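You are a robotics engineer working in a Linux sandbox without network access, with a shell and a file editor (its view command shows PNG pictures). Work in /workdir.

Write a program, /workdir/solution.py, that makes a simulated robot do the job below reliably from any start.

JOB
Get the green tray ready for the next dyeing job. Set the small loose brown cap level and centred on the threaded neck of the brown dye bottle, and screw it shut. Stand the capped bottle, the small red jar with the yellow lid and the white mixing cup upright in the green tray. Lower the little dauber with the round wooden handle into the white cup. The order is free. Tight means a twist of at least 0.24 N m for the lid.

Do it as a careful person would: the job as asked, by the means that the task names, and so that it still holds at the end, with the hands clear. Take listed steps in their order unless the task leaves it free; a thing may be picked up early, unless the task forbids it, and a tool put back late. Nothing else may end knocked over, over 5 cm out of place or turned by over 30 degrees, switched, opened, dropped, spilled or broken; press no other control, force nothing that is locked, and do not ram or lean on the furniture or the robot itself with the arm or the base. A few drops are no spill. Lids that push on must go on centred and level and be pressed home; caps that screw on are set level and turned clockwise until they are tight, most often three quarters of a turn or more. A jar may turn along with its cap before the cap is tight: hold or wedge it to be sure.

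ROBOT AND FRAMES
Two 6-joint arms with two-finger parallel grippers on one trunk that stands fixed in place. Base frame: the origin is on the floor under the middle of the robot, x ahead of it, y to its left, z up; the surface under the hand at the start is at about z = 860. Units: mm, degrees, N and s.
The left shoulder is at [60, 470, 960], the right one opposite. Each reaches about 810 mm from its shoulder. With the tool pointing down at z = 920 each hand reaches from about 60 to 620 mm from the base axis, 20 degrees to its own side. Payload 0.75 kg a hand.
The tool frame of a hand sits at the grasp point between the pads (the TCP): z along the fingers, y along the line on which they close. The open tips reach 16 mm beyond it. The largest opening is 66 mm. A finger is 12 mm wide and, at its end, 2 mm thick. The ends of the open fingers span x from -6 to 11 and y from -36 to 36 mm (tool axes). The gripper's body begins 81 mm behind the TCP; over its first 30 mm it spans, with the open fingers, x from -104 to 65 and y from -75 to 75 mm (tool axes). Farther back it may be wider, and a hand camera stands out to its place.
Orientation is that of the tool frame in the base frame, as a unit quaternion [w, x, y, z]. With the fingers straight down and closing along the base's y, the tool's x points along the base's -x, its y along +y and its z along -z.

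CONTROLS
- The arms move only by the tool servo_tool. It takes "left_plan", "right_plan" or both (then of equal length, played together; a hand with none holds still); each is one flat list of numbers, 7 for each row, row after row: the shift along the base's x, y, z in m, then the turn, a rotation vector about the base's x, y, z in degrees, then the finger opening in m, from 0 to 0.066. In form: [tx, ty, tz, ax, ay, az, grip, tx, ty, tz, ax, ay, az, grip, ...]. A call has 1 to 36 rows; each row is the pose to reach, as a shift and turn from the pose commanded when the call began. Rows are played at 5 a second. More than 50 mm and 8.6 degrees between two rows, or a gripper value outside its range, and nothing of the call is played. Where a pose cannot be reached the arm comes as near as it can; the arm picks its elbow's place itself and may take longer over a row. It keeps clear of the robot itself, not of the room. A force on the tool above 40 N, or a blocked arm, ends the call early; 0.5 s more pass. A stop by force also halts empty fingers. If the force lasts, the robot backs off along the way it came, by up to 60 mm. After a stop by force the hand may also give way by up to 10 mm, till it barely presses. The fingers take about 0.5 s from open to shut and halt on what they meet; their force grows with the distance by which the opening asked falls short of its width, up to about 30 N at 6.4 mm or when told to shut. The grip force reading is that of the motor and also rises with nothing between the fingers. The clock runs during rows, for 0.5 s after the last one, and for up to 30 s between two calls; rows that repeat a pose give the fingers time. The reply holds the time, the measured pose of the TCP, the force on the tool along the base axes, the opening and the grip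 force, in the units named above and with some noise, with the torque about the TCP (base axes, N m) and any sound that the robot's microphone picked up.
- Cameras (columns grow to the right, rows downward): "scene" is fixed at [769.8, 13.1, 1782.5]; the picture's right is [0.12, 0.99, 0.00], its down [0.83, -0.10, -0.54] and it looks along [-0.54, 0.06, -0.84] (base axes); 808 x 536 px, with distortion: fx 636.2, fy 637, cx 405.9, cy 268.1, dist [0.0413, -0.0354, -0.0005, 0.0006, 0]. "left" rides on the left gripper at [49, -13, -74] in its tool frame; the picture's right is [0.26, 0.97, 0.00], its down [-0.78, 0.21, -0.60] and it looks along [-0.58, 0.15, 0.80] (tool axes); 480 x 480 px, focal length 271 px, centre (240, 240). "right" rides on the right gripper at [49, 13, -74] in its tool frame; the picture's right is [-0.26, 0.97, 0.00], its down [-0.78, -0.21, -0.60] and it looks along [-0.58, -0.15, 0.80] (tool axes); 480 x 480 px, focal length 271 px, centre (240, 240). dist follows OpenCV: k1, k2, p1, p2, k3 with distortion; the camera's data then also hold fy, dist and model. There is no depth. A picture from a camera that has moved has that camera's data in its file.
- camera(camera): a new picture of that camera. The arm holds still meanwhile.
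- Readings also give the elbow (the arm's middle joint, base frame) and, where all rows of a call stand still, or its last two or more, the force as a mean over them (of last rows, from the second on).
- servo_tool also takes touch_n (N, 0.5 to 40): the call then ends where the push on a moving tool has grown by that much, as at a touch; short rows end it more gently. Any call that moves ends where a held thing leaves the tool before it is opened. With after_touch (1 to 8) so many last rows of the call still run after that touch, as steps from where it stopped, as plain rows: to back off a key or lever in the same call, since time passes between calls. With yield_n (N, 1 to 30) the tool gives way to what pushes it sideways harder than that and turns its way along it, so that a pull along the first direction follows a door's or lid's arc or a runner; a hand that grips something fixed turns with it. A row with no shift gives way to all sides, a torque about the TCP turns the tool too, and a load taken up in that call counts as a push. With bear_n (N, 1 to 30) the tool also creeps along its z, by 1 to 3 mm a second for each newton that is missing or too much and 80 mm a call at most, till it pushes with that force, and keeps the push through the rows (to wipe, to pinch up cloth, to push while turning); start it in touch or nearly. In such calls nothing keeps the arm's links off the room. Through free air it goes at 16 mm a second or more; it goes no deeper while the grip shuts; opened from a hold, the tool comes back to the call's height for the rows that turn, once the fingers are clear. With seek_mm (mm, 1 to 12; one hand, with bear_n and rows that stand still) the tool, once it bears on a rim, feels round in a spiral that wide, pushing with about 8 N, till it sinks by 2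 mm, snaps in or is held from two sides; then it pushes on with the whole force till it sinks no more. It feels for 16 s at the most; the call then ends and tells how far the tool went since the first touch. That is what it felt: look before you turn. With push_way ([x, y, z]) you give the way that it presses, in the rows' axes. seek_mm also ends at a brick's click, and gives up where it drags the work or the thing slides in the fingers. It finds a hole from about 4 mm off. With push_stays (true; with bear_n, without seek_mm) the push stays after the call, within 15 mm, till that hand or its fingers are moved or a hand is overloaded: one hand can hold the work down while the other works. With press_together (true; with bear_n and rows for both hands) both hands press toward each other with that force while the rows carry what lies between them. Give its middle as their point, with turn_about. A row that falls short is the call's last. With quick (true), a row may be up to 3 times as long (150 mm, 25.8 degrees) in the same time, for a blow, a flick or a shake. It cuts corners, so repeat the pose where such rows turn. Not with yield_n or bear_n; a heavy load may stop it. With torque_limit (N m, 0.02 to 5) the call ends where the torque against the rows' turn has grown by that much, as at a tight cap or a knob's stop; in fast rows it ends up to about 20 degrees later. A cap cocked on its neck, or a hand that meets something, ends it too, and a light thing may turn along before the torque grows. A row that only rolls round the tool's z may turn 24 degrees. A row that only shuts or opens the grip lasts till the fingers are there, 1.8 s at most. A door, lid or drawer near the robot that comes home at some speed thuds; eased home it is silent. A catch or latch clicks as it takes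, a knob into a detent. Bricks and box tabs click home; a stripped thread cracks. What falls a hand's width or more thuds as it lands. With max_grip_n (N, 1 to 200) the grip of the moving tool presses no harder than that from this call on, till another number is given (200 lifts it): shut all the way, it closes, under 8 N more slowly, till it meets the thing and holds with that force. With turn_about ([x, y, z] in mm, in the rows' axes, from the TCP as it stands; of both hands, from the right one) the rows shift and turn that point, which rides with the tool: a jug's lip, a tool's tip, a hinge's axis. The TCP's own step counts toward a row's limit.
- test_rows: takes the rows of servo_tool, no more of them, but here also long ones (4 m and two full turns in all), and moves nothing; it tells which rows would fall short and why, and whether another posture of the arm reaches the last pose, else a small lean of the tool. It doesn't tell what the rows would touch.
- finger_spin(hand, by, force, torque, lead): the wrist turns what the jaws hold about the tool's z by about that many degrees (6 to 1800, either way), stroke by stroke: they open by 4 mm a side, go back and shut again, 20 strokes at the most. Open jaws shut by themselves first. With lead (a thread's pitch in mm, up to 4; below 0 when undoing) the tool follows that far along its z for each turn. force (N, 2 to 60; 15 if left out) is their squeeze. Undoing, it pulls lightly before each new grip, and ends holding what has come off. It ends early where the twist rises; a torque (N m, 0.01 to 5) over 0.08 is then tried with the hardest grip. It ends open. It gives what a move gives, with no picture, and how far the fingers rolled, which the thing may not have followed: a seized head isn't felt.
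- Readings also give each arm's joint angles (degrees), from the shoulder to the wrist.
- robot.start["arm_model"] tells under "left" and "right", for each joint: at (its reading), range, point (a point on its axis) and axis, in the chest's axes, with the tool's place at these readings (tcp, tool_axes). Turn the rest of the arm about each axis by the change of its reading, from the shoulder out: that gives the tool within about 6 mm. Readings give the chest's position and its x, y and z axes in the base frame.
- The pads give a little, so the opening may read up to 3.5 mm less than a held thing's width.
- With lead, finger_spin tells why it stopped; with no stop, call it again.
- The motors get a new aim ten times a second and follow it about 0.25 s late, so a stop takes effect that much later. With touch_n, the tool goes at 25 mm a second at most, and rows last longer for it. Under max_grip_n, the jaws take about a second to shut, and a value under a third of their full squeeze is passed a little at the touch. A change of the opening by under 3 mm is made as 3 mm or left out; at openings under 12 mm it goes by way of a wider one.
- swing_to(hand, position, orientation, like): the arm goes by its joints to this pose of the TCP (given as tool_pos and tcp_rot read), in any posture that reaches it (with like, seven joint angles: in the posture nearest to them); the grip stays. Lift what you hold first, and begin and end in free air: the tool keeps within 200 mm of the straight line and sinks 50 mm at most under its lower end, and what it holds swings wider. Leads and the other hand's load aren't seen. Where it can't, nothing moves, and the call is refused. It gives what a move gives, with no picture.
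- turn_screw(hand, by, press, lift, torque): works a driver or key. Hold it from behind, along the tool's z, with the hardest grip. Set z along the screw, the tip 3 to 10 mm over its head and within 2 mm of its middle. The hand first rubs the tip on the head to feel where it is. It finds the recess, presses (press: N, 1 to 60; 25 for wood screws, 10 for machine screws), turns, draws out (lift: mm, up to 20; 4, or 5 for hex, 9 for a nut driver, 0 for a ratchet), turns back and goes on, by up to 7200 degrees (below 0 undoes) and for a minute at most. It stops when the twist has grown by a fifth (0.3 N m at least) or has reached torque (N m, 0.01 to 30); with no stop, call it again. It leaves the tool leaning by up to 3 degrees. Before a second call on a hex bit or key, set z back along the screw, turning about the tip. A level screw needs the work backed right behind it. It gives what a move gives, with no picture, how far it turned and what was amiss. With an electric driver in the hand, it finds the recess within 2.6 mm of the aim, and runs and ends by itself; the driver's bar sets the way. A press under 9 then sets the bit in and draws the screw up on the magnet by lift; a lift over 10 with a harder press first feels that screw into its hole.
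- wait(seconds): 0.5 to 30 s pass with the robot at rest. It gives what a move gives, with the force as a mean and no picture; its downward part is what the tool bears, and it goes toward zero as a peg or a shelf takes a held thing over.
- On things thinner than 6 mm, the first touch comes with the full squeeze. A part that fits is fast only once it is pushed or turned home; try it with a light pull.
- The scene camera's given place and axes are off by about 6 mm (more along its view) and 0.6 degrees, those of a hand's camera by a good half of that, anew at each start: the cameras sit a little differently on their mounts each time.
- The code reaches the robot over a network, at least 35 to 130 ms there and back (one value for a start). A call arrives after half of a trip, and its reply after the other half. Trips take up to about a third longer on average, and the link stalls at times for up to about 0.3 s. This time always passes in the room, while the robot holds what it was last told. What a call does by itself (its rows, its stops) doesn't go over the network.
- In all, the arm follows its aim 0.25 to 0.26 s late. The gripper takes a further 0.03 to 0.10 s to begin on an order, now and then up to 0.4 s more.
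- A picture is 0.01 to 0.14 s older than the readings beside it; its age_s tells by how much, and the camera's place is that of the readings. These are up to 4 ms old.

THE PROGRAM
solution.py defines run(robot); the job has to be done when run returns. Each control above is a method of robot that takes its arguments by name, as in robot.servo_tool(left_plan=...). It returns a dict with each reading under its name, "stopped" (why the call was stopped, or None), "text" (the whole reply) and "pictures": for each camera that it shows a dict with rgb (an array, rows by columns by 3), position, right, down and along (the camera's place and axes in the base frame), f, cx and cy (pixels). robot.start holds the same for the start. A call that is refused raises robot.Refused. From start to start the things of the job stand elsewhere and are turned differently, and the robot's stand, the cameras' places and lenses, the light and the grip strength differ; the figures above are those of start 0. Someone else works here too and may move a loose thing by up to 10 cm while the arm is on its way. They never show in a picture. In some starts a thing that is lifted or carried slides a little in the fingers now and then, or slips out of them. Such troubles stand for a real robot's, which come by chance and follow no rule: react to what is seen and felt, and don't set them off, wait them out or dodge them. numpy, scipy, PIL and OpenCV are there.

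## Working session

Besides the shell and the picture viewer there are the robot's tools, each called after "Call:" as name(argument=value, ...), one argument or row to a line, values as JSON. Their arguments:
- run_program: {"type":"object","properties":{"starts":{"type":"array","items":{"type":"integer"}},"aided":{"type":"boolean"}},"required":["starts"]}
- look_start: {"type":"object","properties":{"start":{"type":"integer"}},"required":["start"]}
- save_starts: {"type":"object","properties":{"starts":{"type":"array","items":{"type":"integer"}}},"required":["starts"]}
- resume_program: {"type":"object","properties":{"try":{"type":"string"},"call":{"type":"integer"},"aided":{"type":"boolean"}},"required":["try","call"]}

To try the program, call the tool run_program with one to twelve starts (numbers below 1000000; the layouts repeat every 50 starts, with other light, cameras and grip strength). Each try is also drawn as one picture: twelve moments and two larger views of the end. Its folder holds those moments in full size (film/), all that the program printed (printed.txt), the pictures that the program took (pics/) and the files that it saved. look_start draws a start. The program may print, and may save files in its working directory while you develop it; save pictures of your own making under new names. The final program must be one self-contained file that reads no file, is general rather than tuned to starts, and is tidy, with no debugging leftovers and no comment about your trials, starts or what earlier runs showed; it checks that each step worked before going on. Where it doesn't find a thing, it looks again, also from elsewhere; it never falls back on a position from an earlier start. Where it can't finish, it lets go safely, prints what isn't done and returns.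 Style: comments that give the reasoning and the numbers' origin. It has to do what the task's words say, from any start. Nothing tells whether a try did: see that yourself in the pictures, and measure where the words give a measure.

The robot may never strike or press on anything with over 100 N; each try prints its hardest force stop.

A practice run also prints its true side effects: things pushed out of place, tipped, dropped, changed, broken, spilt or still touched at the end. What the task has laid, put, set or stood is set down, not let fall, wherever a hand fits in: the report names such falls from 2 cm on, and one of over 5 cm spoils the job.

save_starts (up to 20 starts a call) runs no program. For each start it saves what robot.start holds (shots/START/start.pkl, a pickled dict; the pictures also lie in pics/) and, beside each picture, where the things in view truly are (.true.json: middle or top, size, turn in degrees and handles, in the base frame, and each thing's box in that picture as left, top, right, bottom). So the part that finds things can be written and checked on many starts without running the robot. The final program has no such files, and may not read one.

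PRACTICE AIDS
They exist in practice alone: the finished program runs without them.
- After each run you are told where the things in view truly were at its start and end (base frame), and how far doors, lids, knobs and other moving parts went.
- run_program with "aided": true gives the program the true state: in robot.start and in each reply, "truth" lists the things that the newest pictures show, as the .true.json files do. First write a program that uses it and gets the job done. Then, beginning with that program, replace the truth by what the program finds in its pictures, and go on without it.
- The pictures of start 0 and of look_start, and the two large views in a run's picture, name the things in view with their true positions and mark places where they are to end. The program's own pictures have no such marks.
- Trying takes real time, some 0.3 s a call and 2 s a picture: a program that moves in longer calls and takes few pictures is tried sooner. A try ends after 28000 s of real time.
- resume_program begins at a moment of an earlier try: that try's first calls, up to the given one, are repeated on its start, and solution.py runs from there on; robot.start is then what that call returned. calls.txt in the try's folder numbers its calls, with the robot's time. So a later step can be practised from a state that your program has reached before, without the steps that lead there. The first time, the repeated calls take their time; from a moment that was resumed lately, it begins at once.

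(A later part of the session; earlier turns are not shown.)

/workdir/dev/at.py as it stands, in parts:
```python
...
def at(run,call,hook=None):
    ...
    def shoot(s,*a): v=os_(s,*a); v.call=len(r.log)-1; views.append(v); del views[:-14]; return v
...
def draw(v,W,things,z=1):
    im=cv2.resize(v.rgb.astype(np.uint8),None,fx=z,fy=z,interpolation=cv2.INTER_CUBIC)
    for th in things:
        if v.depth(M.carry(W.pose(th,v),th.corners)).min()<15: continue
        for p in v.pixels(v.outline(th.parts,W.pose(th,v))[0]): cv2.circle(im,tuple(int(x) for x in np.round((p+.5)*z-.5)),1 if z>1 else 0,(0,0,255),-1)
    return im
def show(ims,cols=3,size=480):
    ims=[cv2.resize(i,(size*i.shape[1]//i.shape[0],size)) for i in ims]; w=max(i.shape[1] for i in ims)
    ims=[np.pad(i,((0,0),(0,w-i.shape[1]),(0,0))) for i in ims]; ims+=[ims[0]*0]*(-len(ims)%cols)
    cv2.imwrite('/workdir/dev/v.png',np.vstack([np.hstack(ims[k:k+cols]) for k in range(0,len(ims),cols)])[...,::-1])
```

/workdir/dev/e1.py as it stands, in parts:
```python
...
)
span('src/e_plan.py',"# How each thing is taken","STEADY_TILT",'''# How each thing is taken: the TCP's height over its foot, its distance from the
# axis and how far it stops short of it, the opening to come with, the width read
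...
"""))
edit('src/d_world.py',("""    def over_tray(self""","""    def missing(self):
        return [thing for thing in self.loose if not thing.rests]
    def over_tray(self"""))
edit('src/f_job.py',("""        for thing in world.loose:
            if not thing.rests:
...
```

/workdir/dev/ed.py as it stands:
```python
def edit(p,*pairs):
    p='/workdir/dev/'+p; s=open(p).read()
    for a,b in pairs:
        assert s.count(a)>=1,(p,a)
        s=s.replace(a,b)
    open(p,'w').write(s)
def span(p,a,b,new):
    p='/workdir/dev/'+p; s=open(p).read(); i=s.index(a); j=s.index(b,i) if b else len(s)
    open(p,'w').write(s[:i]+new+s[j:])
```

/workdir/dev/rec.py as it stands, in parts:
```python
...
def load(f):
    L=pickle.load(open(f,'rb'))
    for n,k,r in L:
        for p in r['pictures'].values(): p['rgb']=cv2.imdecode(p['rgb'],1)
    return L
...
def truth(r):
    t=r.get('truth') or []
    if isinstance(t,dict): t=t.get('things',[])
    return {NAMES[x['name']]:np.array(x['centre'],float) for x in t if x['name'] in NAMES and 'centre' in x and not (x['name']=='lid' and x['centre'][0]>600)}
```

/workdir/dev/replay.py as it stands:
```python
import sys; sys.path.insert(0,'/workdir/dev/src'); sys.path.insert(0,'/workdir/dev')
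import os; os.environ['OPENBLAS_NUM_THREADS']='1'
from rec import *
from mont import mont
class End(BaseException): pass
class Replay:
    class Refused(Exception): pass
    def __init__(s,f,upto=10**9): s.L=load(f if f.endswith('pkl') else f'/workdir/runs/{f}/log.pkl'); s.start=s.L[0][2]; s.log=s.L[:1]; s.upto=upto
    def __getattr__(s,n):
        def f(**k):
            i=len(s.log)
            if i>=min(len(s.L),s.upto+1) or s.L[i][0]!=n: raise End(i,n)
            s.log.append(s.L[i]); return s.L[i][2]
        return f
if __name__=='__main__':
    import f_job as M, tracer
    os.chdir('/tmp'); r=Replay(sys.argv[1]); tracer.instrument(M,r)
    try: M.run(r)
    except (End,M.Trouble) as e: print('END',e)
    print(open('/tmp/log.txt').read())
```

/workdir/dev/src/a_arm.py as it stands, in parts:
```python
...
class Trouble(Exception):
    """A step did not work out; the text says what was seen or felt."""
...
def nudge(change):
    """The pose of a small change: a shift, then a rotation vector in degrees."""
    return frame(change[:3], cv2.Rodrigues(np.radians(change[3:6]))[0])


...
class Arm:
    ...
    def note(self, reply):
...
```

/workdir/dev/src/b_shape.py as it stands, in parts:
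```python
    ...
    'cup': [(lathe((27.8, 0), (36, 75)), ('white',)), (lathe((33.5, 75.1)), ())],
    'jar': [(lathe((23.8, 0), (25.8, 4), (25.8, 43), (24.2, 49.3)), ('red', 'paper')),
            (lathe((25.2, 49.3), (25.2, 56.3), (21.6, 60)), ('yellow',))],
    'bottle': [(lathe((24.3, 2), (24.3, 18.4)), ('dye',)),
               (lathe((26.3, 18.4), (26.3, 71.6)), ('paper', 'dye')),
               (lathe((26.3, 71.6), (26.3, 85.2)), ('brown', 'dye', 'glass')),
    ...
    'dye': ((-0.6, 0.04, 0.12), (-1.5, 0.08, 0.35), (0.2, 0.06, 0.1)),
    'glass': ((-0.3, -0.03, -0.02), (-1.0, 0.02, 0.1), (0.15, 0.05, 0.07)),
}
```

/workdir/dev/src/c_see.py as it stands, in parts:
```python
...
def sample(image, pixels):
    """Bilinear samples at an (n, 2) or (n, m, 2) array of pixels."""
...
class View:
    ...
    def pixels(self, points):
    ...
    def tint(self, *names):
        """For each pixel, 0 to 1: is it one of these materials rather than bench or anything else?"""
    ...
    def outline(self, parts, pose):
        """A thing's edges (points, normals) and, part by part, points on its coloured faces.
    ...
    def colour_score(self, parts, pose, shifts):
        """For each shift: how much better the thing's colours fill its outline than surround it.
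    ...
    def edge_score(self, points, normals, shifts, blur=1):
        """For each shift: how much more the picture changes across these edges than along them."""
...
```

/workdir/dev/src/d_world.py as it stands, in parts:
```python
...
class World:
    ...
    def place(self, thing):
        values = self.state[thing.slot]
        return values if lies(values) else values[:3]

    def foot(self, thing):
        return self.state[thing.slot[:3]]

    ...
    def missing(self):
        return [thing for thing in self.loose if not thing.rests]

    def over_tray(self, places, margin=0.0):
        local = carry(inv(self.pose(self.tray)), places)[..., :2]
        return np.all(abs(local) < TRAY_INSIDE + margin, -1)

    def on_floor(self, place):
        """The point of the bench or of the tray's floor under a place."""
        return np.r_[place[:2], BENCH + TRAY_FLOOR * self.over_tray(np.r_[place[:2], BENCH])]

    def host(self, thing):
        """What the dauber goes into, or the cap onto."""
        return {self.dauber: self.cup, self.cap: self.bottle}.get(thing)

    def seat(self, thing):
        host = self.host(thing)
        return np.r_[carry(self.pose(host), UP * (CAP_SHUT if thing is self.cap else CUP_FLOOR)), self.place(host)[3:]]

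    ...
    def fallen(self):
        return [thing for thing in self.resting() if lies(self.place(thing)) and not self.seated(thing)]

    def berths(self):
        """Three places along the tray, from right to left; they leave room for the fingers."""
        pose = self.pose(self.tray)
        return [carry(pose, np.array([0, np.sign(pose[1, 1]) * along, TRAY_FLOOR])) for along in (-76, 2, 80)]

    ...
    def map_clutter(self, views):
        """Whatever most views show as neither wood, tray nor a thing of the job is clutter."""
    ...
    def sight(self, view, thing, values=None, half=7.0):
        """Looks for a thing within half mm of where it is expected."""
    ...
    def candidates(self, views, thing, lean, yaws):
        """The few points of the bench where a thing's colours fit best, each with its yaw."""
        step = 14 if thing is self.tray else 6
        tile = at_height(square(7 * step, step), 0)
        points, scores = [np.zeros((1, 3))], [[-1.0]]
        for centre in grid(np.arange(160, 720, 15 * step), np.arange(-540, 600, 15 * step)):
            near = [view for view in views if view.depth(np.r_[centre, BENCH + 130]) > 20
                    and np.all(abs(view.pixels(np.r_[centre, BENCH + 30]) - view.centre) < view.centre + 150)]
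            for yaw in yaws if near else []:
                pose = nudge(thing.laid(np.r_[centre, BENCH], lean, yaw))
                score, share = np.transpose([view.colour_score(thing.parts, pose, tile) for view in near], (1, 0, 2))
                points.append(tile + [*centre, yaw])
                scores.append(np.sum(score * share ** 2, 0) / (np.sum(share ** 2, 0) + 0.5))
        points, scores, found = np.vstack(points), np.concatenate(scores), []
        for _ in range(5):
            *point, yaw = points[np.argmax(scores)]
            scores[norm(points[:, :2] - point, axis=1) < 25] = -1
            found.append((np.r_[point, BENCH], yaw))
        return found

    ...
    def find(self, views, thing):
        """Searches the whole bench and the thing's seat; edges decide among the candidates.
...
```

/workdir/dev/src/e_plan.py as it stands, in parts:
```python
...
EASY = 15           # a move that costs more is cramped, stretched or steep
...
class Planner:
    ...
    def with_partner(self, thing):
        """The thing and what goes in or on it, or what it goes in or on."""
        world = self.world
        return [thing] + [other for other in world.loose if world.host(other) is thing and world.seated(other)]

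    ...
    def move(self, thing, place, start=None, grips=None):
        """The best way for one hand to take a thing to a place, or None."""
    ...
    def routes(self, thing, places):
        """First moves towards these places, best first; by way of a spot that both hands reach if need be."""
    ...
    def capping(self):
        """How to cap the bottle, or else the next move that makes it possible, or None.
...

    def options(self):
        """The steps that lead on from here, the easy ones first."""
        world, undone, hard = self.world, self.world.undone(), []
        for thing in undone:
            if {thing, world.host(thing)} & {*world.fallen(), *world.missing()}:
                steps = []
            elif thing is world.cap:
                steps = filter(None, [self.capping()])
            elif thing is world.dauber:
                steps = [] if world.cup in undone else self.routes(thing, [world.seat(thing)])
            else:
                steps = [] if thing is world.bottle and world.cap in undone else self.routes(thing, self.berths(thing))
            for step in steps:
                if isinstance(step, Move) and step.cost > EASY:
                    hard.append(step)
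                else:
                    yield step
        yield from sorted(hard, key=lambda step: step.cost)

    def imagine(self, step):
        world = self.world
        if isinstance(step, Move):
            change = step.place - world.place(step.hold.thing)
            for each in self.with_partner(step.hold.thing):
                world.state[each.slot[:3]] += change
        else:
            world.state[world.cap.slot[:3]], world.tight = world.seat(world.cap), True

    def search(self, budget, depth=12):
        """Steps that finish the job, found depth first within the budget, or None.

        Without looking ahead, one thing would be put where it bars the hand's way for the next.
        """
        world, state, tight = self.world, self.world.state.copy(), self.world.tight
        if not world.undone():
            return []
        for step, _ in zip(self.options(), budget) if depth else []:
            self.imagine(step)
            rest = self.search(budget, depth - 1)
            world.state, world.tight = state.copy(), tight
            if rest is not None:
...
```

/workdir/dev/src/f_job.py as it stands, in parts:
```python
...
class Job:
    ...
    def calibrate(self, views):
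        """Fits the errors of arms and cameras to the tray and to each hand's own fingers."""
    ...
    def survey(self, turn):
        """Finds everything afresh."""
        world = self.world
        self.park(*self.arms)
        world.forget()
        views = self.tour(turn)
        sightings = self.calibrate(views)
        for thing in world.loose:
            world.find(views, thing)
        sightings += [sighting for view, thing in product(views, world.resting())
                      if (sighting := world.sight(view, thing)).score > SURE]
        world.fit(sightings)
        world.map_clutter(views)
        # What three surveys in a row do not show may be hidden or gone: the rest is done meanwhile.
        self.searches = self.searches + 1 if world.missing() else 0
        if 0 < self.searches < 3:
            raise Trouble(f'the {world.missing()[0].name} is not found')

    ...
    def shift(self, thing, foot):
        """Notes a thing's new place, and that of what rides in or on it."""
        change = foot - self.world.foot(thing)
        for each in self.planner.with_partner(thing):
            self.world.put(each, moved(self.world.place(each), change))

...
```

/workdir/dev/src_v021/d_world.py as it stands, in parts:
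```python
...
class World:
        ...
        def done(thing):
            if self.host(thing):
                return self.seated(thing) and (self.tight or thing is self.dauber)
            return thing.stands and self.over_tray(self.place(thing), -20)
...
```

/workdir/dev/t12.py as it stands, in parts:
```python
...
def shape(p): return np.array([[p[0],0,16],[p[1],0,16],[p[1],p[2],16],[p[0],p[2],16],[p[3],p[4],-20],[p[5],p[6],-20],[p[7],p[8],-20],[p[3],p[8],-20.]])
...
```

```bash
cd /workdir; cat dev/src/c_see.py; cat dev/t22.py
```

```text
from b_shape import *
# ----------------------------------------------------------------- pictures

def sample(image, pixels):
    """Bilinear samples at an (n, 2) or (n, m, 2) array of pixels."""
    if pixels.size == 0:
        return np.zeros(pixels.shape[:-1] + image.shape[2:])
    values = cv2.remap(image, np.float32(pixels if pixels.ndim == 3 else pixels[None]), None,
                       cv2.INTER_LINEAR, borderMode=cv2.BORDER_REPLICATE)
    return values if pixels.ndim == 3 else values[0]


def at_height(places, z):
    return np.c_[places, np.full(len(places), z)]


class View:
    """One picture, with the readings that say where it was taken."""

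    def __init__(self, picture, arm):
        self.arm, self.name = arm, arm.side if arm else 'scene'
        self.given = camera_frame(picture)
        self.focal = np.array([picture['f'], picture.get('fy', picture['f'])])
        self.centre = np.array([picture['cx'], picture['cy']]) - 0.5   # to pixel indices
        self.dist = picture.get('dist')
        if arm:
            self.joints, self.width = arm.joints, arm.width
            self.read = self.given @ inv(arm.camera)
        self.place(np.zeros(24))
        self.rgb = np.float32(picture['rgb'])
        # Blur mixes light, not grey levels: edges lie true only with the gamma undone.
        self.light = cv2.GaussianBlur(255 * (self.rgb / 255) ** 2.2, (0, 0), 0.6)
        red, green, blue = cv2.split(self.rgb)
        self.tints = {'green': np.float32((green > 1.2 * red + 10) & (green > 1.15 * blue))}
        self.colour = None
        self.inner = np.pad(np.ones(np.subtract(red.shape, 8), np.float32), 4)
        self.clear = self.inner

    def place(self, errors):
        """Sets where tool and camera truly are, from the errors of mount (6), arm (12) and this shot (6)."""
        self.shot = errors[18:].copy()
        if self.arm:
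            self.tool = self.arm.truly(self.joints, self.read, errors[6:18]) @ nudge(self.shot)
            self.camera = self.tool @ self.arm.camera @ nudge(errors)
        else:
            self.camera = self.given @ nudge(errors) @ nudge(self.shot)

    def mask_robot(self, arms):
        """Marks what is hidden: by a hand camera's own fingers, or by both arms for the scene camera."""
        self.clear = self.inner.copy()
        for corners in fingers(self.width, FINGER_BULK) if self.arm else []:
            self.blank(carry(self.tool, corners))
        for arm in [] if self.arm else arms:
            link = block((-45, -45, -45), (45, 45, 45))
            self.blank(carry(arm.pose, hand(arm.width)))
            if arm.hold:
                self.blank(carry(arm.pose, arm.hold.corners()))
            for end in (arm.shoulder, carry(arm.pose, -arm.links[2] * UP)):
                self.blank(np.vstack([link + arm.elbow, link + end]))

    def blank(self, points):
        points = points[self.depth(points) > 10]
        if len(points):
            cv2.fillConvexPoly(self.clear, cv2.convexHull(np.int32(self.pixels(points))), 0)

    def depth(self, points):
        return (points - self.camera[:3, 3]) @ self.camera[:3, 2]

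    def pixels(self, points):
        seen = (points - self.camera[:3, 3]) @ self.camera[:3, :3]
        flat = np.clip(seen[..., :2] / np.maximum(seen[..., 2:], 1.0), -20, 20)
        if self.dist is not None:
            k1, k2, p1, p2, _ = self.dist
            spread = np.minimum(np.sum(flat * flat, -1, keepdims=True), 1.0)
            skew = np.array([p2, p1])
            flat = flat * (1 + spread * (k1 + spread * k2) + 2 * (flat @ skew)[..., None]) + spread * skew
        return flat * self.focal + self.centre

    def take_colours(self, front, otherwise):
        """Relates all colours to the wood in view (or to the given one) and returns that."""
        pixels = grid(*[np.arange(4, size, 8) for size in self.clear.shape[::-1]])
        rays = at_height((pixels - self.centre) / self.focal, 1) @ self.camera[:3, :3].T
        hits = self.camera[:3, 3] + rays * (BENCH - self.camera[2, 3]) / np.minimum(rays[:, 2:], -1e-3)
        on_bench = (hits[:, 0] > front + 10) & (hits[:, 0] < 640) & (abs(hits[:, 1]) < 520)
        wood = sample(self.rgb, pixels)[on_bench & (sample(self.clear, pixels) > 0.9)]
        wood = wood[(wood[:, 0] > wood[:, 1]) & (wood[:, 1] > wood[:, 2]) & (wood[:, 0] > 90)]
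        wood = np.median(wood, 0) if len(wood) > 40 else otherwise
        logs = np.log((cv2.GaussianBlur(self.rgb, (0, 0), 0.7) + 10) / np.float32(wood + 10))
        self.colour = cv2.transform(logs, np.array([[1 / 3, 1 / 3, 1 / 3], [1, -1, 0], [0, 1, -1]]))
        return wood

    def likeness(self, name):
        lit, shaded, scatter = np.float32(COLOURS[name])
        way, off = (shaded - lit) / scatter, (self.colour - lit) / scatter
        off -= np.clip(off @ way / (way @ way), 0, 1)[..., None] * way
        return np.exp(-0.25 * np.einsum('ijk,ijk->ij', off, off))

    def tint(self, *names):
        """For each pixel, 0 to 1: is it one of these materials rather than bench or anything else?"""
        if 'bench' not in self.tints:
            self.tints['bench'] = self.likeness('bench')
        for name in set(names) - set(self.tints):
            likeness = self.likeness(name)
            self.tints[name] = likeness / (likeness + self.tints['bench'] + 0.05)
        if names not in self.tints:
            self.tints[names] = np.max([self.tints[name] for name in names], 0)
        return self.tints[names]

    def hull(self, points):
        """The outline of a convex part: evenly spread points on it and their outward normals."""
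        pixels = self.pixels(points)
        corners = cv2.convexHull(np.float32(pixels), returnPoints=False)[:, 0]
        after = np.roll(corners, -1)
        sides = pixels[after] - pixels[corners]
        lengths = norm(sides, axis=1) + 1e-9
        ends = np.cumsum(lengths)
        along = np.linspace(0, ends[-1], int(np.clip(ends[-1] / 2.5, 12, 200)), endpoint=False)
        k = np.searchsorted(ends, along, 'right')
        back = ((ends[k] - along) / lengths[k])[:, None]
        samples = points[corners[k]] * back + points[after[k]] * (1 - back)
        return samples, sides[k, ::-1] * [1, -1] / lengths[k, None]

    def outside(self, points, hulls):
        """Which points are clear of all these outlines, by more than the blur?"""
        pixels, clear = self.pixels(points), np.ones(len(points), bool)
        for rim, normals in hulls:
            clear &= (pixels @ normals.T - np.sum(self.pixels(rim) * normals, 1)).max(1) > 1.5
        return clear

    def outline(self, parts, pose):
        """A thing's edges (points, normals) and, part by part, points on its coloured faces.

        Of stacked parts, those nearer to the camera's height hide the others.
        """
        height = carry(inv(pose), self.camera[:3, 3])[2]
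        hulls, edges, faces = [], [], []
        for corners, colours in sorted(parts, key=lambda part: abs(part[0][:, 2].mean() - height)):
            corners = carry(pose, corners)
            rim, normals = self.hull(corners)
            shown = self.outside(rim, hulls)
            edges.append((rim[shown], normals[shown]))
            if colours:
                few = rim[::len(rim) // 12]
                face = np.vstack([few + share * (corners.mean(0) - few) for share in (0.15, 0.35, 0.6)])
                faces.append((face[self.outside(face, hulls)], colours))
                hulls.append((rim, normals))
        return *map(np.vstack, zip(*edges)), faces

    def colour_score(self, parts, pose, shifts):
        """For each shift: how much better the thing's colours fill its outline than surround it.

        Also returns the share of it that is in the clear.
        """
        def mean_tint(points, colours):
            pixels = self.pixels(points + shifts[:, None])
            clear = sample(self.clear, pixels)
            return np.sum(sample(self.tint(*colours), pixels) * clear, 1), clear.sum(1)
        faces = self.outline(parts, pose)[2]
        total = weight = seen = 0
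        for points, colours in faces:
            tint, count = mean_tint(points, colours)
            # Once a few points of a part show, it counts as much as any other part.
            total, weight, seen = total + tint / (count + 2), weight + count / (count + 2), seen + count
        rim = self.hull(carry(pose, np.vstack([corners for corners, colours in parts if colours])))[0]
        rim = rim[::len(rim) // 12]
        away = rim - rim.mean(0)
        tint, count = mean_tint(rim + 8 * away / norm(away, axis=1)[:, None],
                                sorted({name for _, colours in faces for name in colours}))
        return total / (weight + 1e-6) - 0.7 * tint / (count + 1), seen / sum(len(p) for p, _ in faces)

    def edge_score(self, points, normals, shifts, blur=1):
        """For each shift: how much more the picture changes across these edges than along them."""
        pixels = self.pixels(points + shifts[:, None])

        def change(way):
            step = norm(sample(self.rgb, pixels + blur * way) - sample(self.rgb, pixels - blur * way), axis=2)
            return step / (step + 15)   # 15 grey levels, well over the grain, count as half an edge
        return np.sum(change(normals) - change(normals[:, ::-1] * [1, -1]), 1) / max(len(points), 1)

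    def edges(self, pixels, normals, reach, green):
        """The best edge within reach of each pixel, along its normal, and whether there is one."""
        steps = np.arange(-reach - 1, reach + 1.1, 0.5)
        line = pixels[:, None] + steps[:, None] * normals[:, None]
        if green:
            # Only where the green ends, not at the rim's highlights.
            colour = sample(self.rgb, line) @ [-1, 1, 0]
            within, beyond = (sample(self.tint('green'), line[:, 1:-1] + k * normals[:, None]) for k in (-2.5, 2.5))
            slope = (colour[:, :-2] - colour[:, 2:]) * within * (1 - beyond)
        else:
            colour = sample(self.light, line)
            slope = norm(colour[:, :-2] - colour[:, 2:], axis=2)
        best = np.argmax(slope[:, 1:-1] * np.exp(-0.5 * (steps[2:-2] / reach) ** 2), 1)
        before, peak, behind = (slope[np.arange(len(best)), best + k] for k in range(3))
        offset = steps[2:-2][best] + 0.25 * (before - behind) / np.minimum(before + behind - 2 * peak, -1e-6)
        return pixels + offset[:, None] * normals, (peak >= np.maximum(before, behind)) & (peak > 5)
"""re-runs every logged survey from its pictures"""
from replay import *
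import f_job as M, sys, glob, time
np.set_printoptions(precision=1,suppress=True)
def surveys(run):
    L=load(f'/workdir/runs/{run}/log.pkl'); r=Replay.__new__(Replay); r.start=L[0][2]; J=M.Job(r); W=J.world; out=[]; i=0
    ends=[int(l[1:l.index(']')]) for l in open(f'/workdir/runs/{run}/log.txt') if 'find cup' in l]
    for e in ends:
        s=max(i for i in range(e) if L[i][0]=='camera' and L[i][1]['camera']=='scene'); W.forget(); views=[]; T={}
        for i in range(1,e+1):
            n,k,x=L[i]
            if n!='camera':
                for a in J.arms: a.note(x)
            elif i>=s:
                r.camera=lambda camera:x; views.append(J.shoot(next((a for a in J.arms if a.side==k['camera']),None))); T.update(truth(x))
        J.park=lambda *a:0; J.tour=lambda t:views; t=time.time(); sc={}; of=W.find
        SC=[]; orr=W.rate
        def rate(*a): x=orr(*a); SC.append(x[0]); return x
        W.rate=rate
        def find(v,th): SC.clear(); of(v,th); sc[th.name]=(sorted(SC)[::-1]+[0,0])[:2]
        W.find=find
        try: J.survey(0); msg=''
        except M.Trouble as tr: msg=str(tr)
        del W.find,W.rate
        out.append('%s@%d '%(run,e)+' '.join('%s %.0f (%.2f %.2f)'%(th.name[:3],np.linalg.norm((W.place(th)-T[th.name])[:2]),*sc.get(th.name,(0,0))) for th in [W.tray]+W.loose if th.name in T)+' fit %s %.0fs %s'%([round(float(max(W.sight_tray(v,1).score for v in views if v.arm is a)),2) for a in J.arms],time.time()-t,msg))
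        if len(out)>=int(os.environ.get('N',2)): break
    return '\n'.join(out)
if __name__=='__main__':
    from multiprocessing import Pool
    runs=[d.split('/')[-1] for p in sys.argv[1:] for d in sorted(glob.glob(f'/workdir/runs/{p}'))]
    with Pool(2,maxtasksperchild=1) as P:
        for o in P.imap(surveys,runs): print(o,flush=True)
```

```bash
cd /workdir; cat > dev/t30.py <<'E'
import glob,re,numpy as np,collections
S=collections.defaultdict(list)
for f in sorted(glob.glob('/workdir/runs/02[0-9]_start*/log.txt')+glob.glob('/workdir/runs/0[3-9][0-9]_start*/log.txt')):
    for l in open(f):
        m=re.search(r'find (\w+) (True|False) \[(.*?)\] \[(.*?)\] \[(.*?)\]',l)
        if m and m[1]!='tray':
            p=np.array(m[3].split(),float); t=np.array(m[4].split(),float); s=eval(m[5])
            ok=np.linalg.norm(p[:2]-t[:2])<(45 if len(p)>3 else 15)
            if not ok and t[2]>800: print(f.split('/')[3],l.strip()[:130])
            elif ok: S[m[1],'lying' if len(p)>3 else 'high' if p[2]>861 else 'bench'].append(s[0])
for k,v in sorted(S.items()): print(k,len(v),np.percentile(v,[0,5,50,100]).round(2))
E
dev/py t30.py
```

```text
021_start17 [125] find dauber False [0. 0. 0.] [301. -59. 875.] [0.16, 0.15]
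021_start17 [149] find dauber False [0. 0. 0.] [301. -59. 875.] [0.14, 0.1]
021_start17 [173] find dauber False [0. 0. 0.] [301. -59. 875.] [0.16, 0.15]
021_start17 [197] find dauber False [0. 0. 0.] [301. -59. 875.] [0.16, 0.15]
021_start17 [220] find dauber False [0. 0. 0.] [301. -59. 875.] [0.14, 0.1]
021_start17 [244] find dauber False [0. 0. 0.] [301. -59. 875.] [0.17, 0.14]
021_start17 [268] find dauber False [0. 0. 0.] [301. -59. 875.] [0.16, 0.15]
021_start17 [292] find dauber False [0. 0. 0.] [301. -59. 875.] [0.16, 0.15]
021_start17 [316] find dauber False [0. 0. 0.] [301. -59. 875.] [0.17, 0.15]
027_start25 [335] find bottle True [ 96.  542.1 886.3 -30.8  84.6   0. ] [ 405. -183.  928.] [0.35, 0.34]
027_start25 [335] find cap False [0. 0. 0.] [ 405. -183.  988.] [0.21, 0.2]
('bottle', 'bench') 128 [0.38 0.4  0.45 0.49]
('bottle', 'high') 26 [0.32 0.32 0.34 0.42]
('cap', 'bench') 102 [0.55 0.57 0.6  0.63]
('cap', 'high') 52 [0.5  0.52 0.55 0.6 ]
('cup', 'bench') 60 [0.56 0.56 0.6  0.65]
('cup', 'high') 94 [0.42 0.43 0.5  0.57]
('cup', 'lying') 1 [0.59 0.59 0.59 0.59]
('dauber', 'bench') 48 [0.48 0.49 0.51 0.54]
('dauber', 'high') 55 [0.37 0.38 0.45 0.53]
('dauber', 'lying') 29 [0.32 0.32 0.38 0.46]
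('jar', 'bench') 82 [0.38 0.46 0.51 0.56]
('jar', 'high') 70 [0.43 0.44 0.48 0.54]
('jar', 'lying') 3 [0.37 0.37 0.41 0.52]
```

```bash
cd /workdir; cat > dev/t31.py <<'E'
from at import *
J,r,v=at('027_start25',335); W=J.world
T=truth(r.log[-1][2])
W.put(W.bottle,W.foot(W.jar)+[0,75,0]); W.put(W.cap,W.seat(W.cap))
ims=[]
for x in v[-11:]:
    b=W.sight(x,W.bottle,W.state[W.bottle.slot],10)
    if b.share>0:
        pose=M.nudge(W.state[W.bottle.slot]+b.shift); pts,nrm,faces=x.outline(W.bottle.parts,pose)
        e=x.edge_score(pts,nrm,np.zeros((1,3)))[0]; c=x.colour_score(W.bottle.parts,pose,np.zeros((1,3)))[0][0]
        print(x.name,round(b.score,2),round(b.share,2),b.shift[:2],'edge %.2f col %.2f'%(e,c),[(len(p),round(float(M.sample(x.tint(*cl),x.pixels(p)).mean()),2),cl[0]) for p,cl in faces if len(p)])
        im=draw(x,W,[W.bottle],3); c=np.int32(x.pixels(W.foot(W.bottle)+[0,0,70])*3).clip(200,[im.shape[1]-200,im.shape[0]-200]); ims.append(im[c[1]-200:c[1]+200,c[0]-200:c[0]+200])
show(ims[:8],4,320)
E
dev/py t31.py
```

```text
Looking again: the cap is not found.
END (336, 'camera')
right 0.01 1.0 [-3.9 11.7] edge 0.04 col 0.00 [(66, 0.02, 'brown'), (5, 0.01, 'paper')]
right 0.03 0.73 [ 3.9 -3.9] edge 0.03 col 0.02 [(48, 0.23, 'brown'), (11, 0.1, 'paper')]
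```

View /workdir/dev/v.png

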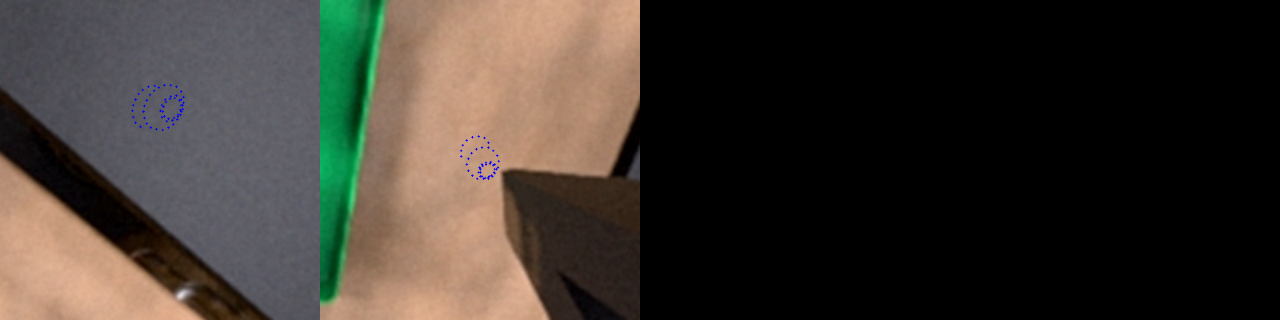

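```bash
cd /workdir; cat >> dev/at.py <<'E'
def survey_views(run,e,L=None):
    """the job and the views of the survey that ended at call e"""
    L=L or load(f'/workdir/runs/{run}/log.pkl'); r=Replay.__new__(Replay); r.start=L[0][2]; J=M.Job(r); views=[]; T={}
    s=max(i for i in range(e) if L[i][0]=='camera' and L[i][1]['camera']=='scene')
    for i in range(1,e+1):
        n,k,x=L[i]
        if n!='camera':
            for a in J.arms: a.note(x)
        elif i>=s:
            r.camera=lambda camera:x; views.append(J.shoot(next((a for a in J.arms if a.side==k['camera']),None))); T.update(truth(x))
    J.park=lambda *a:0; J.tour=lambda t:views
    return J,views,T
def crop(x,W,things,p,z=3,h=200):
    im=draw(x,W,things,z); c=np.int32(x.pixels(p)*z).clip(h,[im.shape[1]-h,im.shape[0]-h]); return im[c[1]-h:c[1]+h,c[0]-h:c[0]+h]
E
cat > dev/t31.py <<'E'
from at import *
J,v,T=survey_views(sys.argv[1],int(sys.argv[2])); W=J.world
J.calibrate(v); W.find(v,W.cup); W.find(v,W.jar)
W.put(W.bottle,W.on_floor(W.foot(W.jar)+T['bottle']-T['jar']))
ims=[]
for x in v:
    b=W.sight(x,W.bottle,W.state[W.bottle.slot],10)
    if b.share>0:
        pose=M.nudge(W.state[W.bottle.slot]+b.shift); pts,nrm,faces=x.outline(W.bottle.parts,pose)
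        e=x.edge_score(pts,nrm,np.zeros((1,3)))[0]; c=x.colour_score(W.bottle.parts,pose,np.zeros((1,3)))[0][0]
        print(x.name,round(b.score,2),round(b.share,2),b.shift[:2],'edge %.2f col %.2f'%(e,c),[(len(p),round(float(M.sample(x.tint(*cl),x.pixels(p)).mean()),2),cl[0]) for p,cl in faces if len(p)])
        ims.append(crop(x,W,[W.bottle],W.foot(W.bottle)+[0,0,70]))
show(ims[:8],4,320)
E
dev/py t31.py 027_start25 335
```

```text
scene 0.34 1.0 [-1.2  1.2] edge 0.32 col 0.36 [(45, 0.86, 'brown'), (22, 0.68, 'paper'), (8, 0.0, 'dye')]
left 0.35 1.0 [0.  1.6] edge 0.28 col 0.46 [(36, 0.78, 'brown'), (20, 0.8, 'paper'), (5, 0.0, 'dye')]
left 0.35 1.0 [ 1.5 -1.5] edge 0.28 col 0.42 [(42, 0.77, 'brown'), (21, 0.73, 'paper'), (4, 0.0, 'dye')]
left 0.36 1.0 [ 0.  -1.2] edge 0.30 col 0.46 [(45, 0.77, 'brown'), (18, 0.7, 'paper'), (3, 0.0, 'dye')]
left 0.34 1.0 [ 1.1 -2.1] edge 0.28 col 0.37 [(42, 0.78, 'brown'), (24, 0.77, 'paper'), (6, 0.0, 'dye')]
left 0.36 1.0 [ 1.2 -2.5] edge 0.29 col 0.44 [(39, 0.82, 'brown'), (20, 0.71, 'paper'), (4, 0.0, 'dye')]
right 0.35 1.0 [0.  1.3] edge 0.25 col 0.47 [(48, 0.81, 'brown'), (17, 0.43, 'paper')]
right 0.33 0.97 [0. 0.] edge 0.27 col 0.40 [(36, 0.73, 'brown'), (6, 0.14, 'paper')]
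right 0.28 1.0 [1.1 1.1] edge 0.29 col 0.28 [(42, 0.8, 'brown'), (24, 0.44, 'paper'), (4, 0.0, 'dye')]
right 0.28 1.0 [0. 0.] edge 0.23 col 0.33 [(39, 0.76, 'brown'), (12, 0.13, 'paper')]
```

View /workdir/dev/v.png

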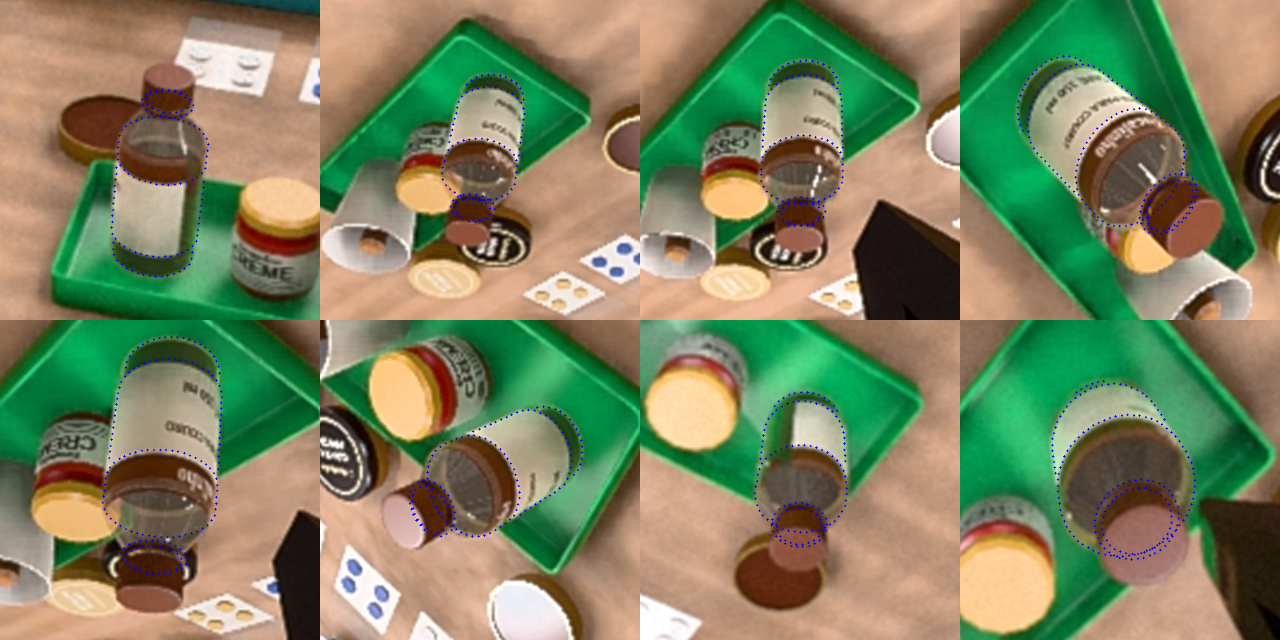

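```bash
cd /workdir; cat > dev/t32.py <<'E'
from at import *
import glob,re,pickle
from multiprocessing import Pool
def one(run):
    ls=[l for l in open(f'/workdir/runs/{run}/log.txt') if 'find cup' in l]
    e=int(ls[-1][1:ls[-1].index(']')]); J,v,T=survey_views(run,e); W=J.world
    J.calibrate(v); W.find(v,W.cup); W.find(v,W.jar)
    W.put(W.bottle,W.on_floor(W.foot(W.jar)+T['bottle']-T['jar'])); out={0:[],1:[]}
    if not W.over_tray(W.foot(W.bottle)): return out
    for x in v:
        b=W.sight(x,W.bottle,W.state[W.bottle.slot],10)
        if b.share>0.9 and b.score>0.2:
            pose=M.nudge(W.state[W.bottle.slot]+b.shift)
            for p,cl in x.outline(W.bottle.parts,pose)[2]:
                if len(p) and cl[0] in('dye','paper'): out[int(cl[0]=='paper')].append(M.sample(x.colour,x.pixels(p)))
    return out
if __name__=='__main__':
    runs=[d.split('/')[-1] for d in sorted(glob.glob('/workdir/runs/027_start2[02345]')+glob.glob('/workdir/runs/021_start1[45689]'))]
    with Pool(2) as P: R=P.map(one,runs)
    np.set_printoptions(precision=2)
    for k in (0,1):
        X=np.vstack(sum((r[k] for r in R),[])); print(k,len(X))
        X=X[np.argsort(X[:,0])]
        for c in np.array_split(X,6): print('  ',np.median(c,0),np.percentile(c,[15,85],0)[:,1:].T.ravel())
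E
dev/py t32.py
```

```text
0 292
   [-1.32 -0.77  0.69] [-0.96 -0.62  0.63  0.74]
   [-1.26 -0.75  0.63] [-0.95 -0.6   0.55  0.71]
   [-1.16 -0.6   0.53] [-0.92 -0.48  0.47  0.65]
   [-1.09 -0.58  0.52] [-0.73 -0.46  0.43  0.6 ]
   [-1.   -0.54  0.49] [-0.7  -0.43  0.41  0.58]
   [-0.9  -0.52  0.41] [-0.65 -0.1   0.29  0.52]
1 1616
   [-1.03 -0.5   0.46] [-0.83 -0.31  0.29  0.62]
   [-0.21 -0.21  0.  ] [-0.28 -0.15 -0.03  0.06]
   [-0.04 -0.19 -0.04] [-0.24 -0.15 -0.06 -0.01]
   [ 0.07 -0.17 -0.05] [-0.23 -0.14 -0.07 -0.03]
   [ 0.14 -0.17 -0.06] [-0.24 -0.14 -0.08 -0.04]
   [ 0.23 -0.19 -0.09] [-0.22 -0.15 -0.11 -0.07]
```

```bash
cd /workdir; cat > dev/t33.py <<'E'
from at import *
L=load('/workdir/runs/027_start21/log.pkl'); ims=[]
for i in range(184,202):
    n,k,r=L[i]; t=truth(r)
    if n=='camera':
        print(i,k,t.get('bottle'),t.get('cap')); ims.append(r['pictures'][k['camera']]['rgb'])
    else: print(i,round(r['time_s'],1),r['right_tool_pos'],r['right_width'],r['right_ft_force'],r['left_tool_pos'],[l for l in r['text'].splitlines() if ':' not in l or 'ound' in l],t.get('bottle'))
show(ims[:3],3,400)
E
dev/py t33.py
```

```text
184 367.7 [315.6, -227.0, 1013.7] 27.9 [2.1, 0.9, 5.1] [307.6, 463.1, 1132.1] [] [ 317. -224.  924.]
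185 {'camera': 'right'} [ 317. -224.  924.] [ 315. -226. 1001.]
186 369.2 [316.0, -225.2, 1011.0] 27.9 [-7.6, -8.7, -3.9] [307.6, 463.1, 1132.1] [] [ 317. -224.  924.]
187 370.5 [316.1, -225.0, 1011.2] 27.9 [-8.2, -6.9, -3.1] [307.6, 463.1, 1132.1] [] [ 317. -224.  924.]
188 372.3 [317.4, -223.8, 1008.9] 27.9 [-4.8, -4.5, -0.4] [307.6, 463.1, 1132.1] [] [ 317. -224.  924.]
189 374.0 [316.2, -224.1, 1005.5] 27.9 [-3.2, -2.6, -0.8] [307.6, 463.1, 1132.1] [] [ 316. -224.  924.]
190 375.8 [316.6, -225.9, 1002.9] 27.9 [-5.8, -5.5, -1.8] [307.6, 463.1, 1132.1] [] [ 316. -224.  924.]
191 377.5 [316.8, -224.5, 999.0] 27.9 [-4.4, -5.2, -0.7] [307.6, 463.1, 1132.1] [] [ 316. -225.  924.]
192 379.3 [316.4, -225.0, 998.9] 27.9 [3.2, 1.7, 11.4] [307.6, 463.1, 1132.1] [] [ 315. -225.  924.]
193 381.0 [317.3, -224.3, 999.0] 27.9 [-2.3, -2.9, 10.6] [307.6, 463.1, 1132.1] [] [ 316. -225.  924.]
194 382.8 [317.1, -224.7, 999.1] 45.9 [-5.1, -5.2, -4.5] [307.6, 463.1, 1132.1] [] [ 323. -231.  924.]
195 385.6 [317.7, -223.3, 1085.6] 45.9 [4.9, 6.4, 6.5] [307.6, 463.1, 1132.1] [] [ 329. -237.  924.]
196 {'camera': 'right'} [ 329. -237.  924.] [ 329. -237.  986.]
197 389.6 [299.0, -475.2, 1124.6] 45.9 [3.1, 0.8, 4.1] [307.5, 463.1, 1132.1] [] [ 329. -237.  924.]
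198 {'camera': 'scene'} [ 329. -237.  924.] [ 329. -237.  986.]
199 394.7 [299.0, -475.2, 1124.3] 45.9 [2.1, 0.6, 3.4] [279.0, 113.4, 1181.4] [] [ 329. -237.  924.]
200 {'camera': 'left'} [ 329. -237.  924.] [ 329. -237.  986.]
201 396.7 [299.0, -475.2, 1124.2] 45.9 [2.1, 0.5, 3.0] [244.4, -1.1, 1182.1] [] [ 329. -237.  924.]
```

View /workdir/dev/v.png

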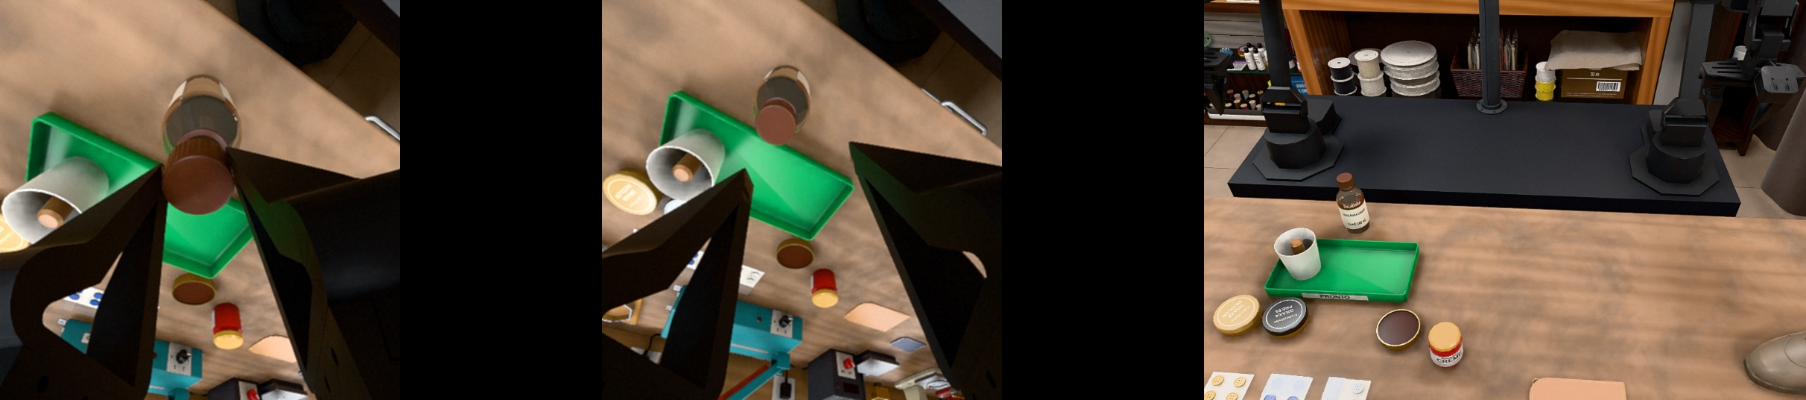

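```bash
cd /workdir; cat > dev/e2.py <<'E'
from ed import *
edit('src/b_shape.py',
("('red', 'paper')","('red', 'paper', 'mint')"),
("(24.3, 18.4)), ('dye',))","(24.3, 18.4)), ('dye', 'moss'))"),
("('paper', 'dye')","('paper', 'mint', 'dye', 'moss')"),
("""    'glass': ((-0.3, -0.03, -0.02), (-1.0, 0.02, 0.1), (0.15, 0.05, 0.07)),
""","""    'glass': ((-0.3, -0.03, -0.02), (-1.0, 0.02, 0.1), (0.15, 0.05, 0.07)),
    # Paper and dye in the tray's green glow.
    'mint': ((0.25, -0.19, -0.09), (-0.25, -0.23, 0.02), (0.15, 0.04, 0.04)),
    'moss': ((-0.85, -0.45, 0.4), (-1.35, -0.85, 0.7), (0.15, 0.12, 0.08)),
"""))
edit('src/d_world.py',
("""        points, scores, found = np.vstack(points), np.concatenate(scores), []
""","""        points, scores, found = np.vstack(points), np.concatenate(scores), []
        if thing is not self.tray:
            scores[points[:, 0] < self.front] = -1
"""))
edit('src/f_job.py',
("""        sightings = self.calibrate(views)
        for thing in world.loose:
""","""        sightings = self.calibrate(views)
        world.map_clutter(views)    # for now only to learn where the bench begins
        for thing in world.loose:
"""))
span('src/e_plan.py',"    def options(self):",None,'''    def options(self):
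        """The steps that lead on from here: the easy ones first, and last the tall bottle, which bars the way."""
        world, undone, later = self.world, self.world.undone(), []
        for thing in undone:
            if {thing, world.host(thing)} & {*world.fallen(), *world.missing()}:
                steps = []
            elif thing is world.cap:
                steps = filter(None, [self.capping()])
            elif thing is world.dauber:
                steps = [] if world.cup in undone else self.routes(thing, [world.seat(thing)])
            elif thing is world.bottle:
                yield from sorted(later, key=lambda step: step.cost)
                later, steps = [], [] if world.cap in undone else self.routes(thing, self.berths(thing))
            else:
                steps = self.routes(thing, self.berths(thing))
            for step in steps:
                if isinstance(step, Move) and step.cost > EASY:
                    later.append(step)
                else:
                    yield step
        yield from sorted(later, key=lambda step: step.cost)

    def clearings(self):
        """Moves that take a vessel out of the tray again, since it may bar the way for another."""
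        world = self.world
        for thing in (world.bottle, world.cup, world.jar):
            if thing not in world.undone():
                start = world.place(thing)
                spots, grips = sorted(self.spots(thing), key=lambda spot: norm(spot - start)), self.grips(thing, start)
                yield from islice(filter(None, (self.move(thing, spot, grips=grips) for spot in spots[::7])), 4)

    def imagine(self, step):
        world = self.world
        if isinstance(step, Move):
            change = step.place - world.place(step.hold.thing)
            for each in self.with_partner(step.hold.thing):
                world.state[each.slot[:3]] += change
        else:
            world.state[world.cap.slot[:3]], world.tight = world.seat(world.cap), True

    def search(self, first_steps, budget, depth=12):
        """Steps that finish the job, found depth first within the budget, or None.

        Without looking ahead, one thing would be put where it bars the hand's way for the next.
        """
        world, state, tight = self.world, self.world.state.copy(), self.world.tight
        if not world.undone():
            return []
        for step, _ in zip(first_steps, budget) if depth else []:
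            self.imagine(step)
            rest = self.search(self.options(), budget, depth - 1)
            world.state, world.tight = state.copy(), tight
            if rest is not None:
                return [step] + rest
        return None

    def next_step(self):
        """First whatever has fallen; then the first step of a whole plan, or any step that gets something done."""
        if fallen := self.world.fallen():
            steps = filter(None, chain(map(self.raising, fallen), map(self.making_room, fallen), self.options()))
        else:
            steps = (self.search(self.options(), iter(range(60))) or self.search(self.clearings(), iter(range(60)))
                     or self.options())
        for step in steps:
            return step
        raise Trouble('no hand has room to go on')
''')
E
dev/py e2.py && dev/py lint.py; cat dev/t19.py; cat > dev/t34.py <<'E'
from at import *
import time
J,v,T=survey_views('027_start21',391); J.survey(0); W=J.world; W.tight=True; P=J.planner
for k in range(6):
    if not W.undone(): break
    t=time.time(); s=P.next_step(); print(s.hold.thing.name,s.hold.arm.side,s.hold.tilt,s.place,round(s.cost),'%.0fs'%(time.time()-t)); P.imagine(s)
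E
dev/py t34.py; N=9 timeout 500 dev/py t22.py '027_start2[05]'
```

```text
attr? set() name? set()
unused set() long []
from t18 import *
import f_job as M
def job_of(W):
    J=M.Job.__new__(M.Job); J.world=W; J.arms=W.arms; J.planner=Planner(W); J.tight=False; return J
def play(W):
    J=job_of(W); P=J.planner; out=[]
    for k in range(16):
        if not W.undone(): return out
        try: m=P.next_step()
        except Trouble as t: return out+['FAIL %s'%[x.name for x in W.undone()]]
        if isinstance(m,Capping):
            if W.seated(W.cap): W.tight=True
            else: out.append('CAP:%s r%d'%(m.turner.arm.side[0],norm((W.place(W.bottle)-m.turner.arm.shoulder)[:2]))); W.put(W.cap,W.seat(W.cap))
        else:
            th=m.hold.thing; out.append('%s:%s t%d l%d c%.0f%s'%(th.name[:3],m.hold.arm.side[0],m.hold.tilt,m.path[0][2]-m.hold.aim(W.place(th),0)[2],m.cost,'' if W.over_tray(m.place) else '>%d,%d'%tuple(m.place[:2])))
            for o,d in [(o,W.place(o)-W.place(th)) for o in P.with_partner(th)]: W.put(o,m.place+d)
    return out+['LOOP']
if __name__=='__main__':
  for s in range(20):
    W,T=world_of(s)
    if len(T)<6: print(s,'missing',T.keys()); continue
    setup(W,T); t=time.time(); print(s,' '.join('%s%d,%d'%(k[:3],*T[k][:2]) for k in('tray','jar','cup','dauber','bottle','cap'))); print('    ','|'.join(play(W)),'%.0fs'%(time.time()-t))
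bottle right 0 [ 315. -220.  860.] 3 4s
jar left 12 [315.   0. 860.] 2 1s
jar right 0 [ 451.8 -221.2  863. ] 7 0s
bottle right 6 [ 452.  -143.2  863. ] 3 0smultiprocessing.pool.RemoteTraceback: 
"""
Traceback (most recent call last):
  File "/workdir/dev/t22.py", line 25, in surveys
    out.append('%s@%d '%(run,e)+' '.join('%s %.0f (%.2f %.2f)'%(th.name[:3],np.linalg.norm((W.place(th)-T[th.name])[:2]),*sc.get(th.name,(0,0))) for th in [W.tray]+W.loose if th.name in T)+' fit %s %.0fs %s'%([round(float(max(W.sight_tray(v,1).score for v in views if v.arm is a)),2) for a in J.arms],time.time()-t,msg))
                                ~~~~~~~~^^^^^^^^^^^^^^^^^^^^^^^^^^^^^^^^^^^^^^^^^^^^^^^^^^^^^^^^^^^^^^^^^^^^^^^^^^^^^^^^^^^^^^^^^^^^^^^^^^^^^^^^^^^^^^^^^^^^^^^^^^^^^^^^^^^^^^^^^^^^^^^^^^^^
  File "/workdir/dev/t22.py", line 25, in <genexpr>
    out.append('%s@%d '%(run,e)+' '.join('%s %.0f (%.2f %.2f)'%(th.name[:3],np.linalg.norm((W.place(th)-T[th.name])[:2]),*sc.get(th.name,(0,0))) for th in [W.tray]+W.loose if th.name in T)+' fit %s %.0fs %s'%([round(float(max(W.sight_tray(v,1).score for v in views if v.arm is a)),2) for a in J.arms],time.time()-t,msg))
                                                                                            ~~~~~~~~~~~^~~~~~~~~~~
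ValueError: operands could not be broadcast together with shapes (6,) (3,) 
"""

The above exception was the direct cause of the following exception:

Traceback (most recent call last):
  File "/workdir/dev/t22.py", line 32, in <module>
    for o in P.imap(surveys,runs): print(o,flush=True)
             ~~~~~~^^^^^^^^^^^^^^
ValueError: operands could not be broadcast together with shapes (6,) (3,) 
```

```bash
cd /workdir; sed -i "s/np.linalg.norm((W.place(th)-T\[th.name\])\[:2\])/np.linalg.norm((W.foot(th)-T[th.name])[:2])/; s/(th.name\[:3\],np/(th.name[:3]+'!'*M.lies(W.place(th)),np/" dev/t22.py; N=9 timeout 500 dev/py t22.py '027_start2[05]'
```

```text
027_start20@25 tra 3 (0.00 0.00) cup! 900 (0.36 0.35) jar 2 (0.51 0.30) bot 2 (0.45 0.27) dau 354 (0.21 0.18) cap 289 (0.23 0.22) fit [1.0, 1.0] 69s the dauber is not found
027_start20@55 tra 2 (0.00 0.00) cup 2 (0.57 0.33) jar 1 (0.50 0.26) bot 1 (0.44 0.24) dau 2 (0.50 0.09) cap 2 (0.63 0.22) fit [1.0, 0.97] 34s 
027_start20@323 tra 1 (0.00 0.00) cup 2 (0.43 0.36) jar 1 (0.53 0.27) bot 2 (0.43 0.24) dau 2 (0.46 0.46) cap 1 (0.54 0.22) fit [0.89, 0.94] 40s 
027_start25@25 tra 4 (0.00 0.00) cup 4 (0.60 0.28) jar 1 (0.48 0.29) bot 3 (0.43 0.26) dau 4 (0.54 0.09) cap 3 (0.62 0.22) fit [1.0, 1.0] 33s 
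027_start25@335 tra 7 (0.00 0.00) cup 6 (0.46 0.28) jar 6 (0.46 0.28) bot 6 (0.44 0.24) dau 6 (0.44 0.41) cap 5 (0.54 0.22) fit [0.9, 0.75] 52s 
027_start25@358 tra 6 (0.00 0.00) cup 6 (0.45 0.28) jar 6 (0.45 0.34) bot 5 (0.45 0.25) dau 6 (0.44 0.43) cap 5 (0.54 0.22) fit [0.9, 0.93] 45s 
```

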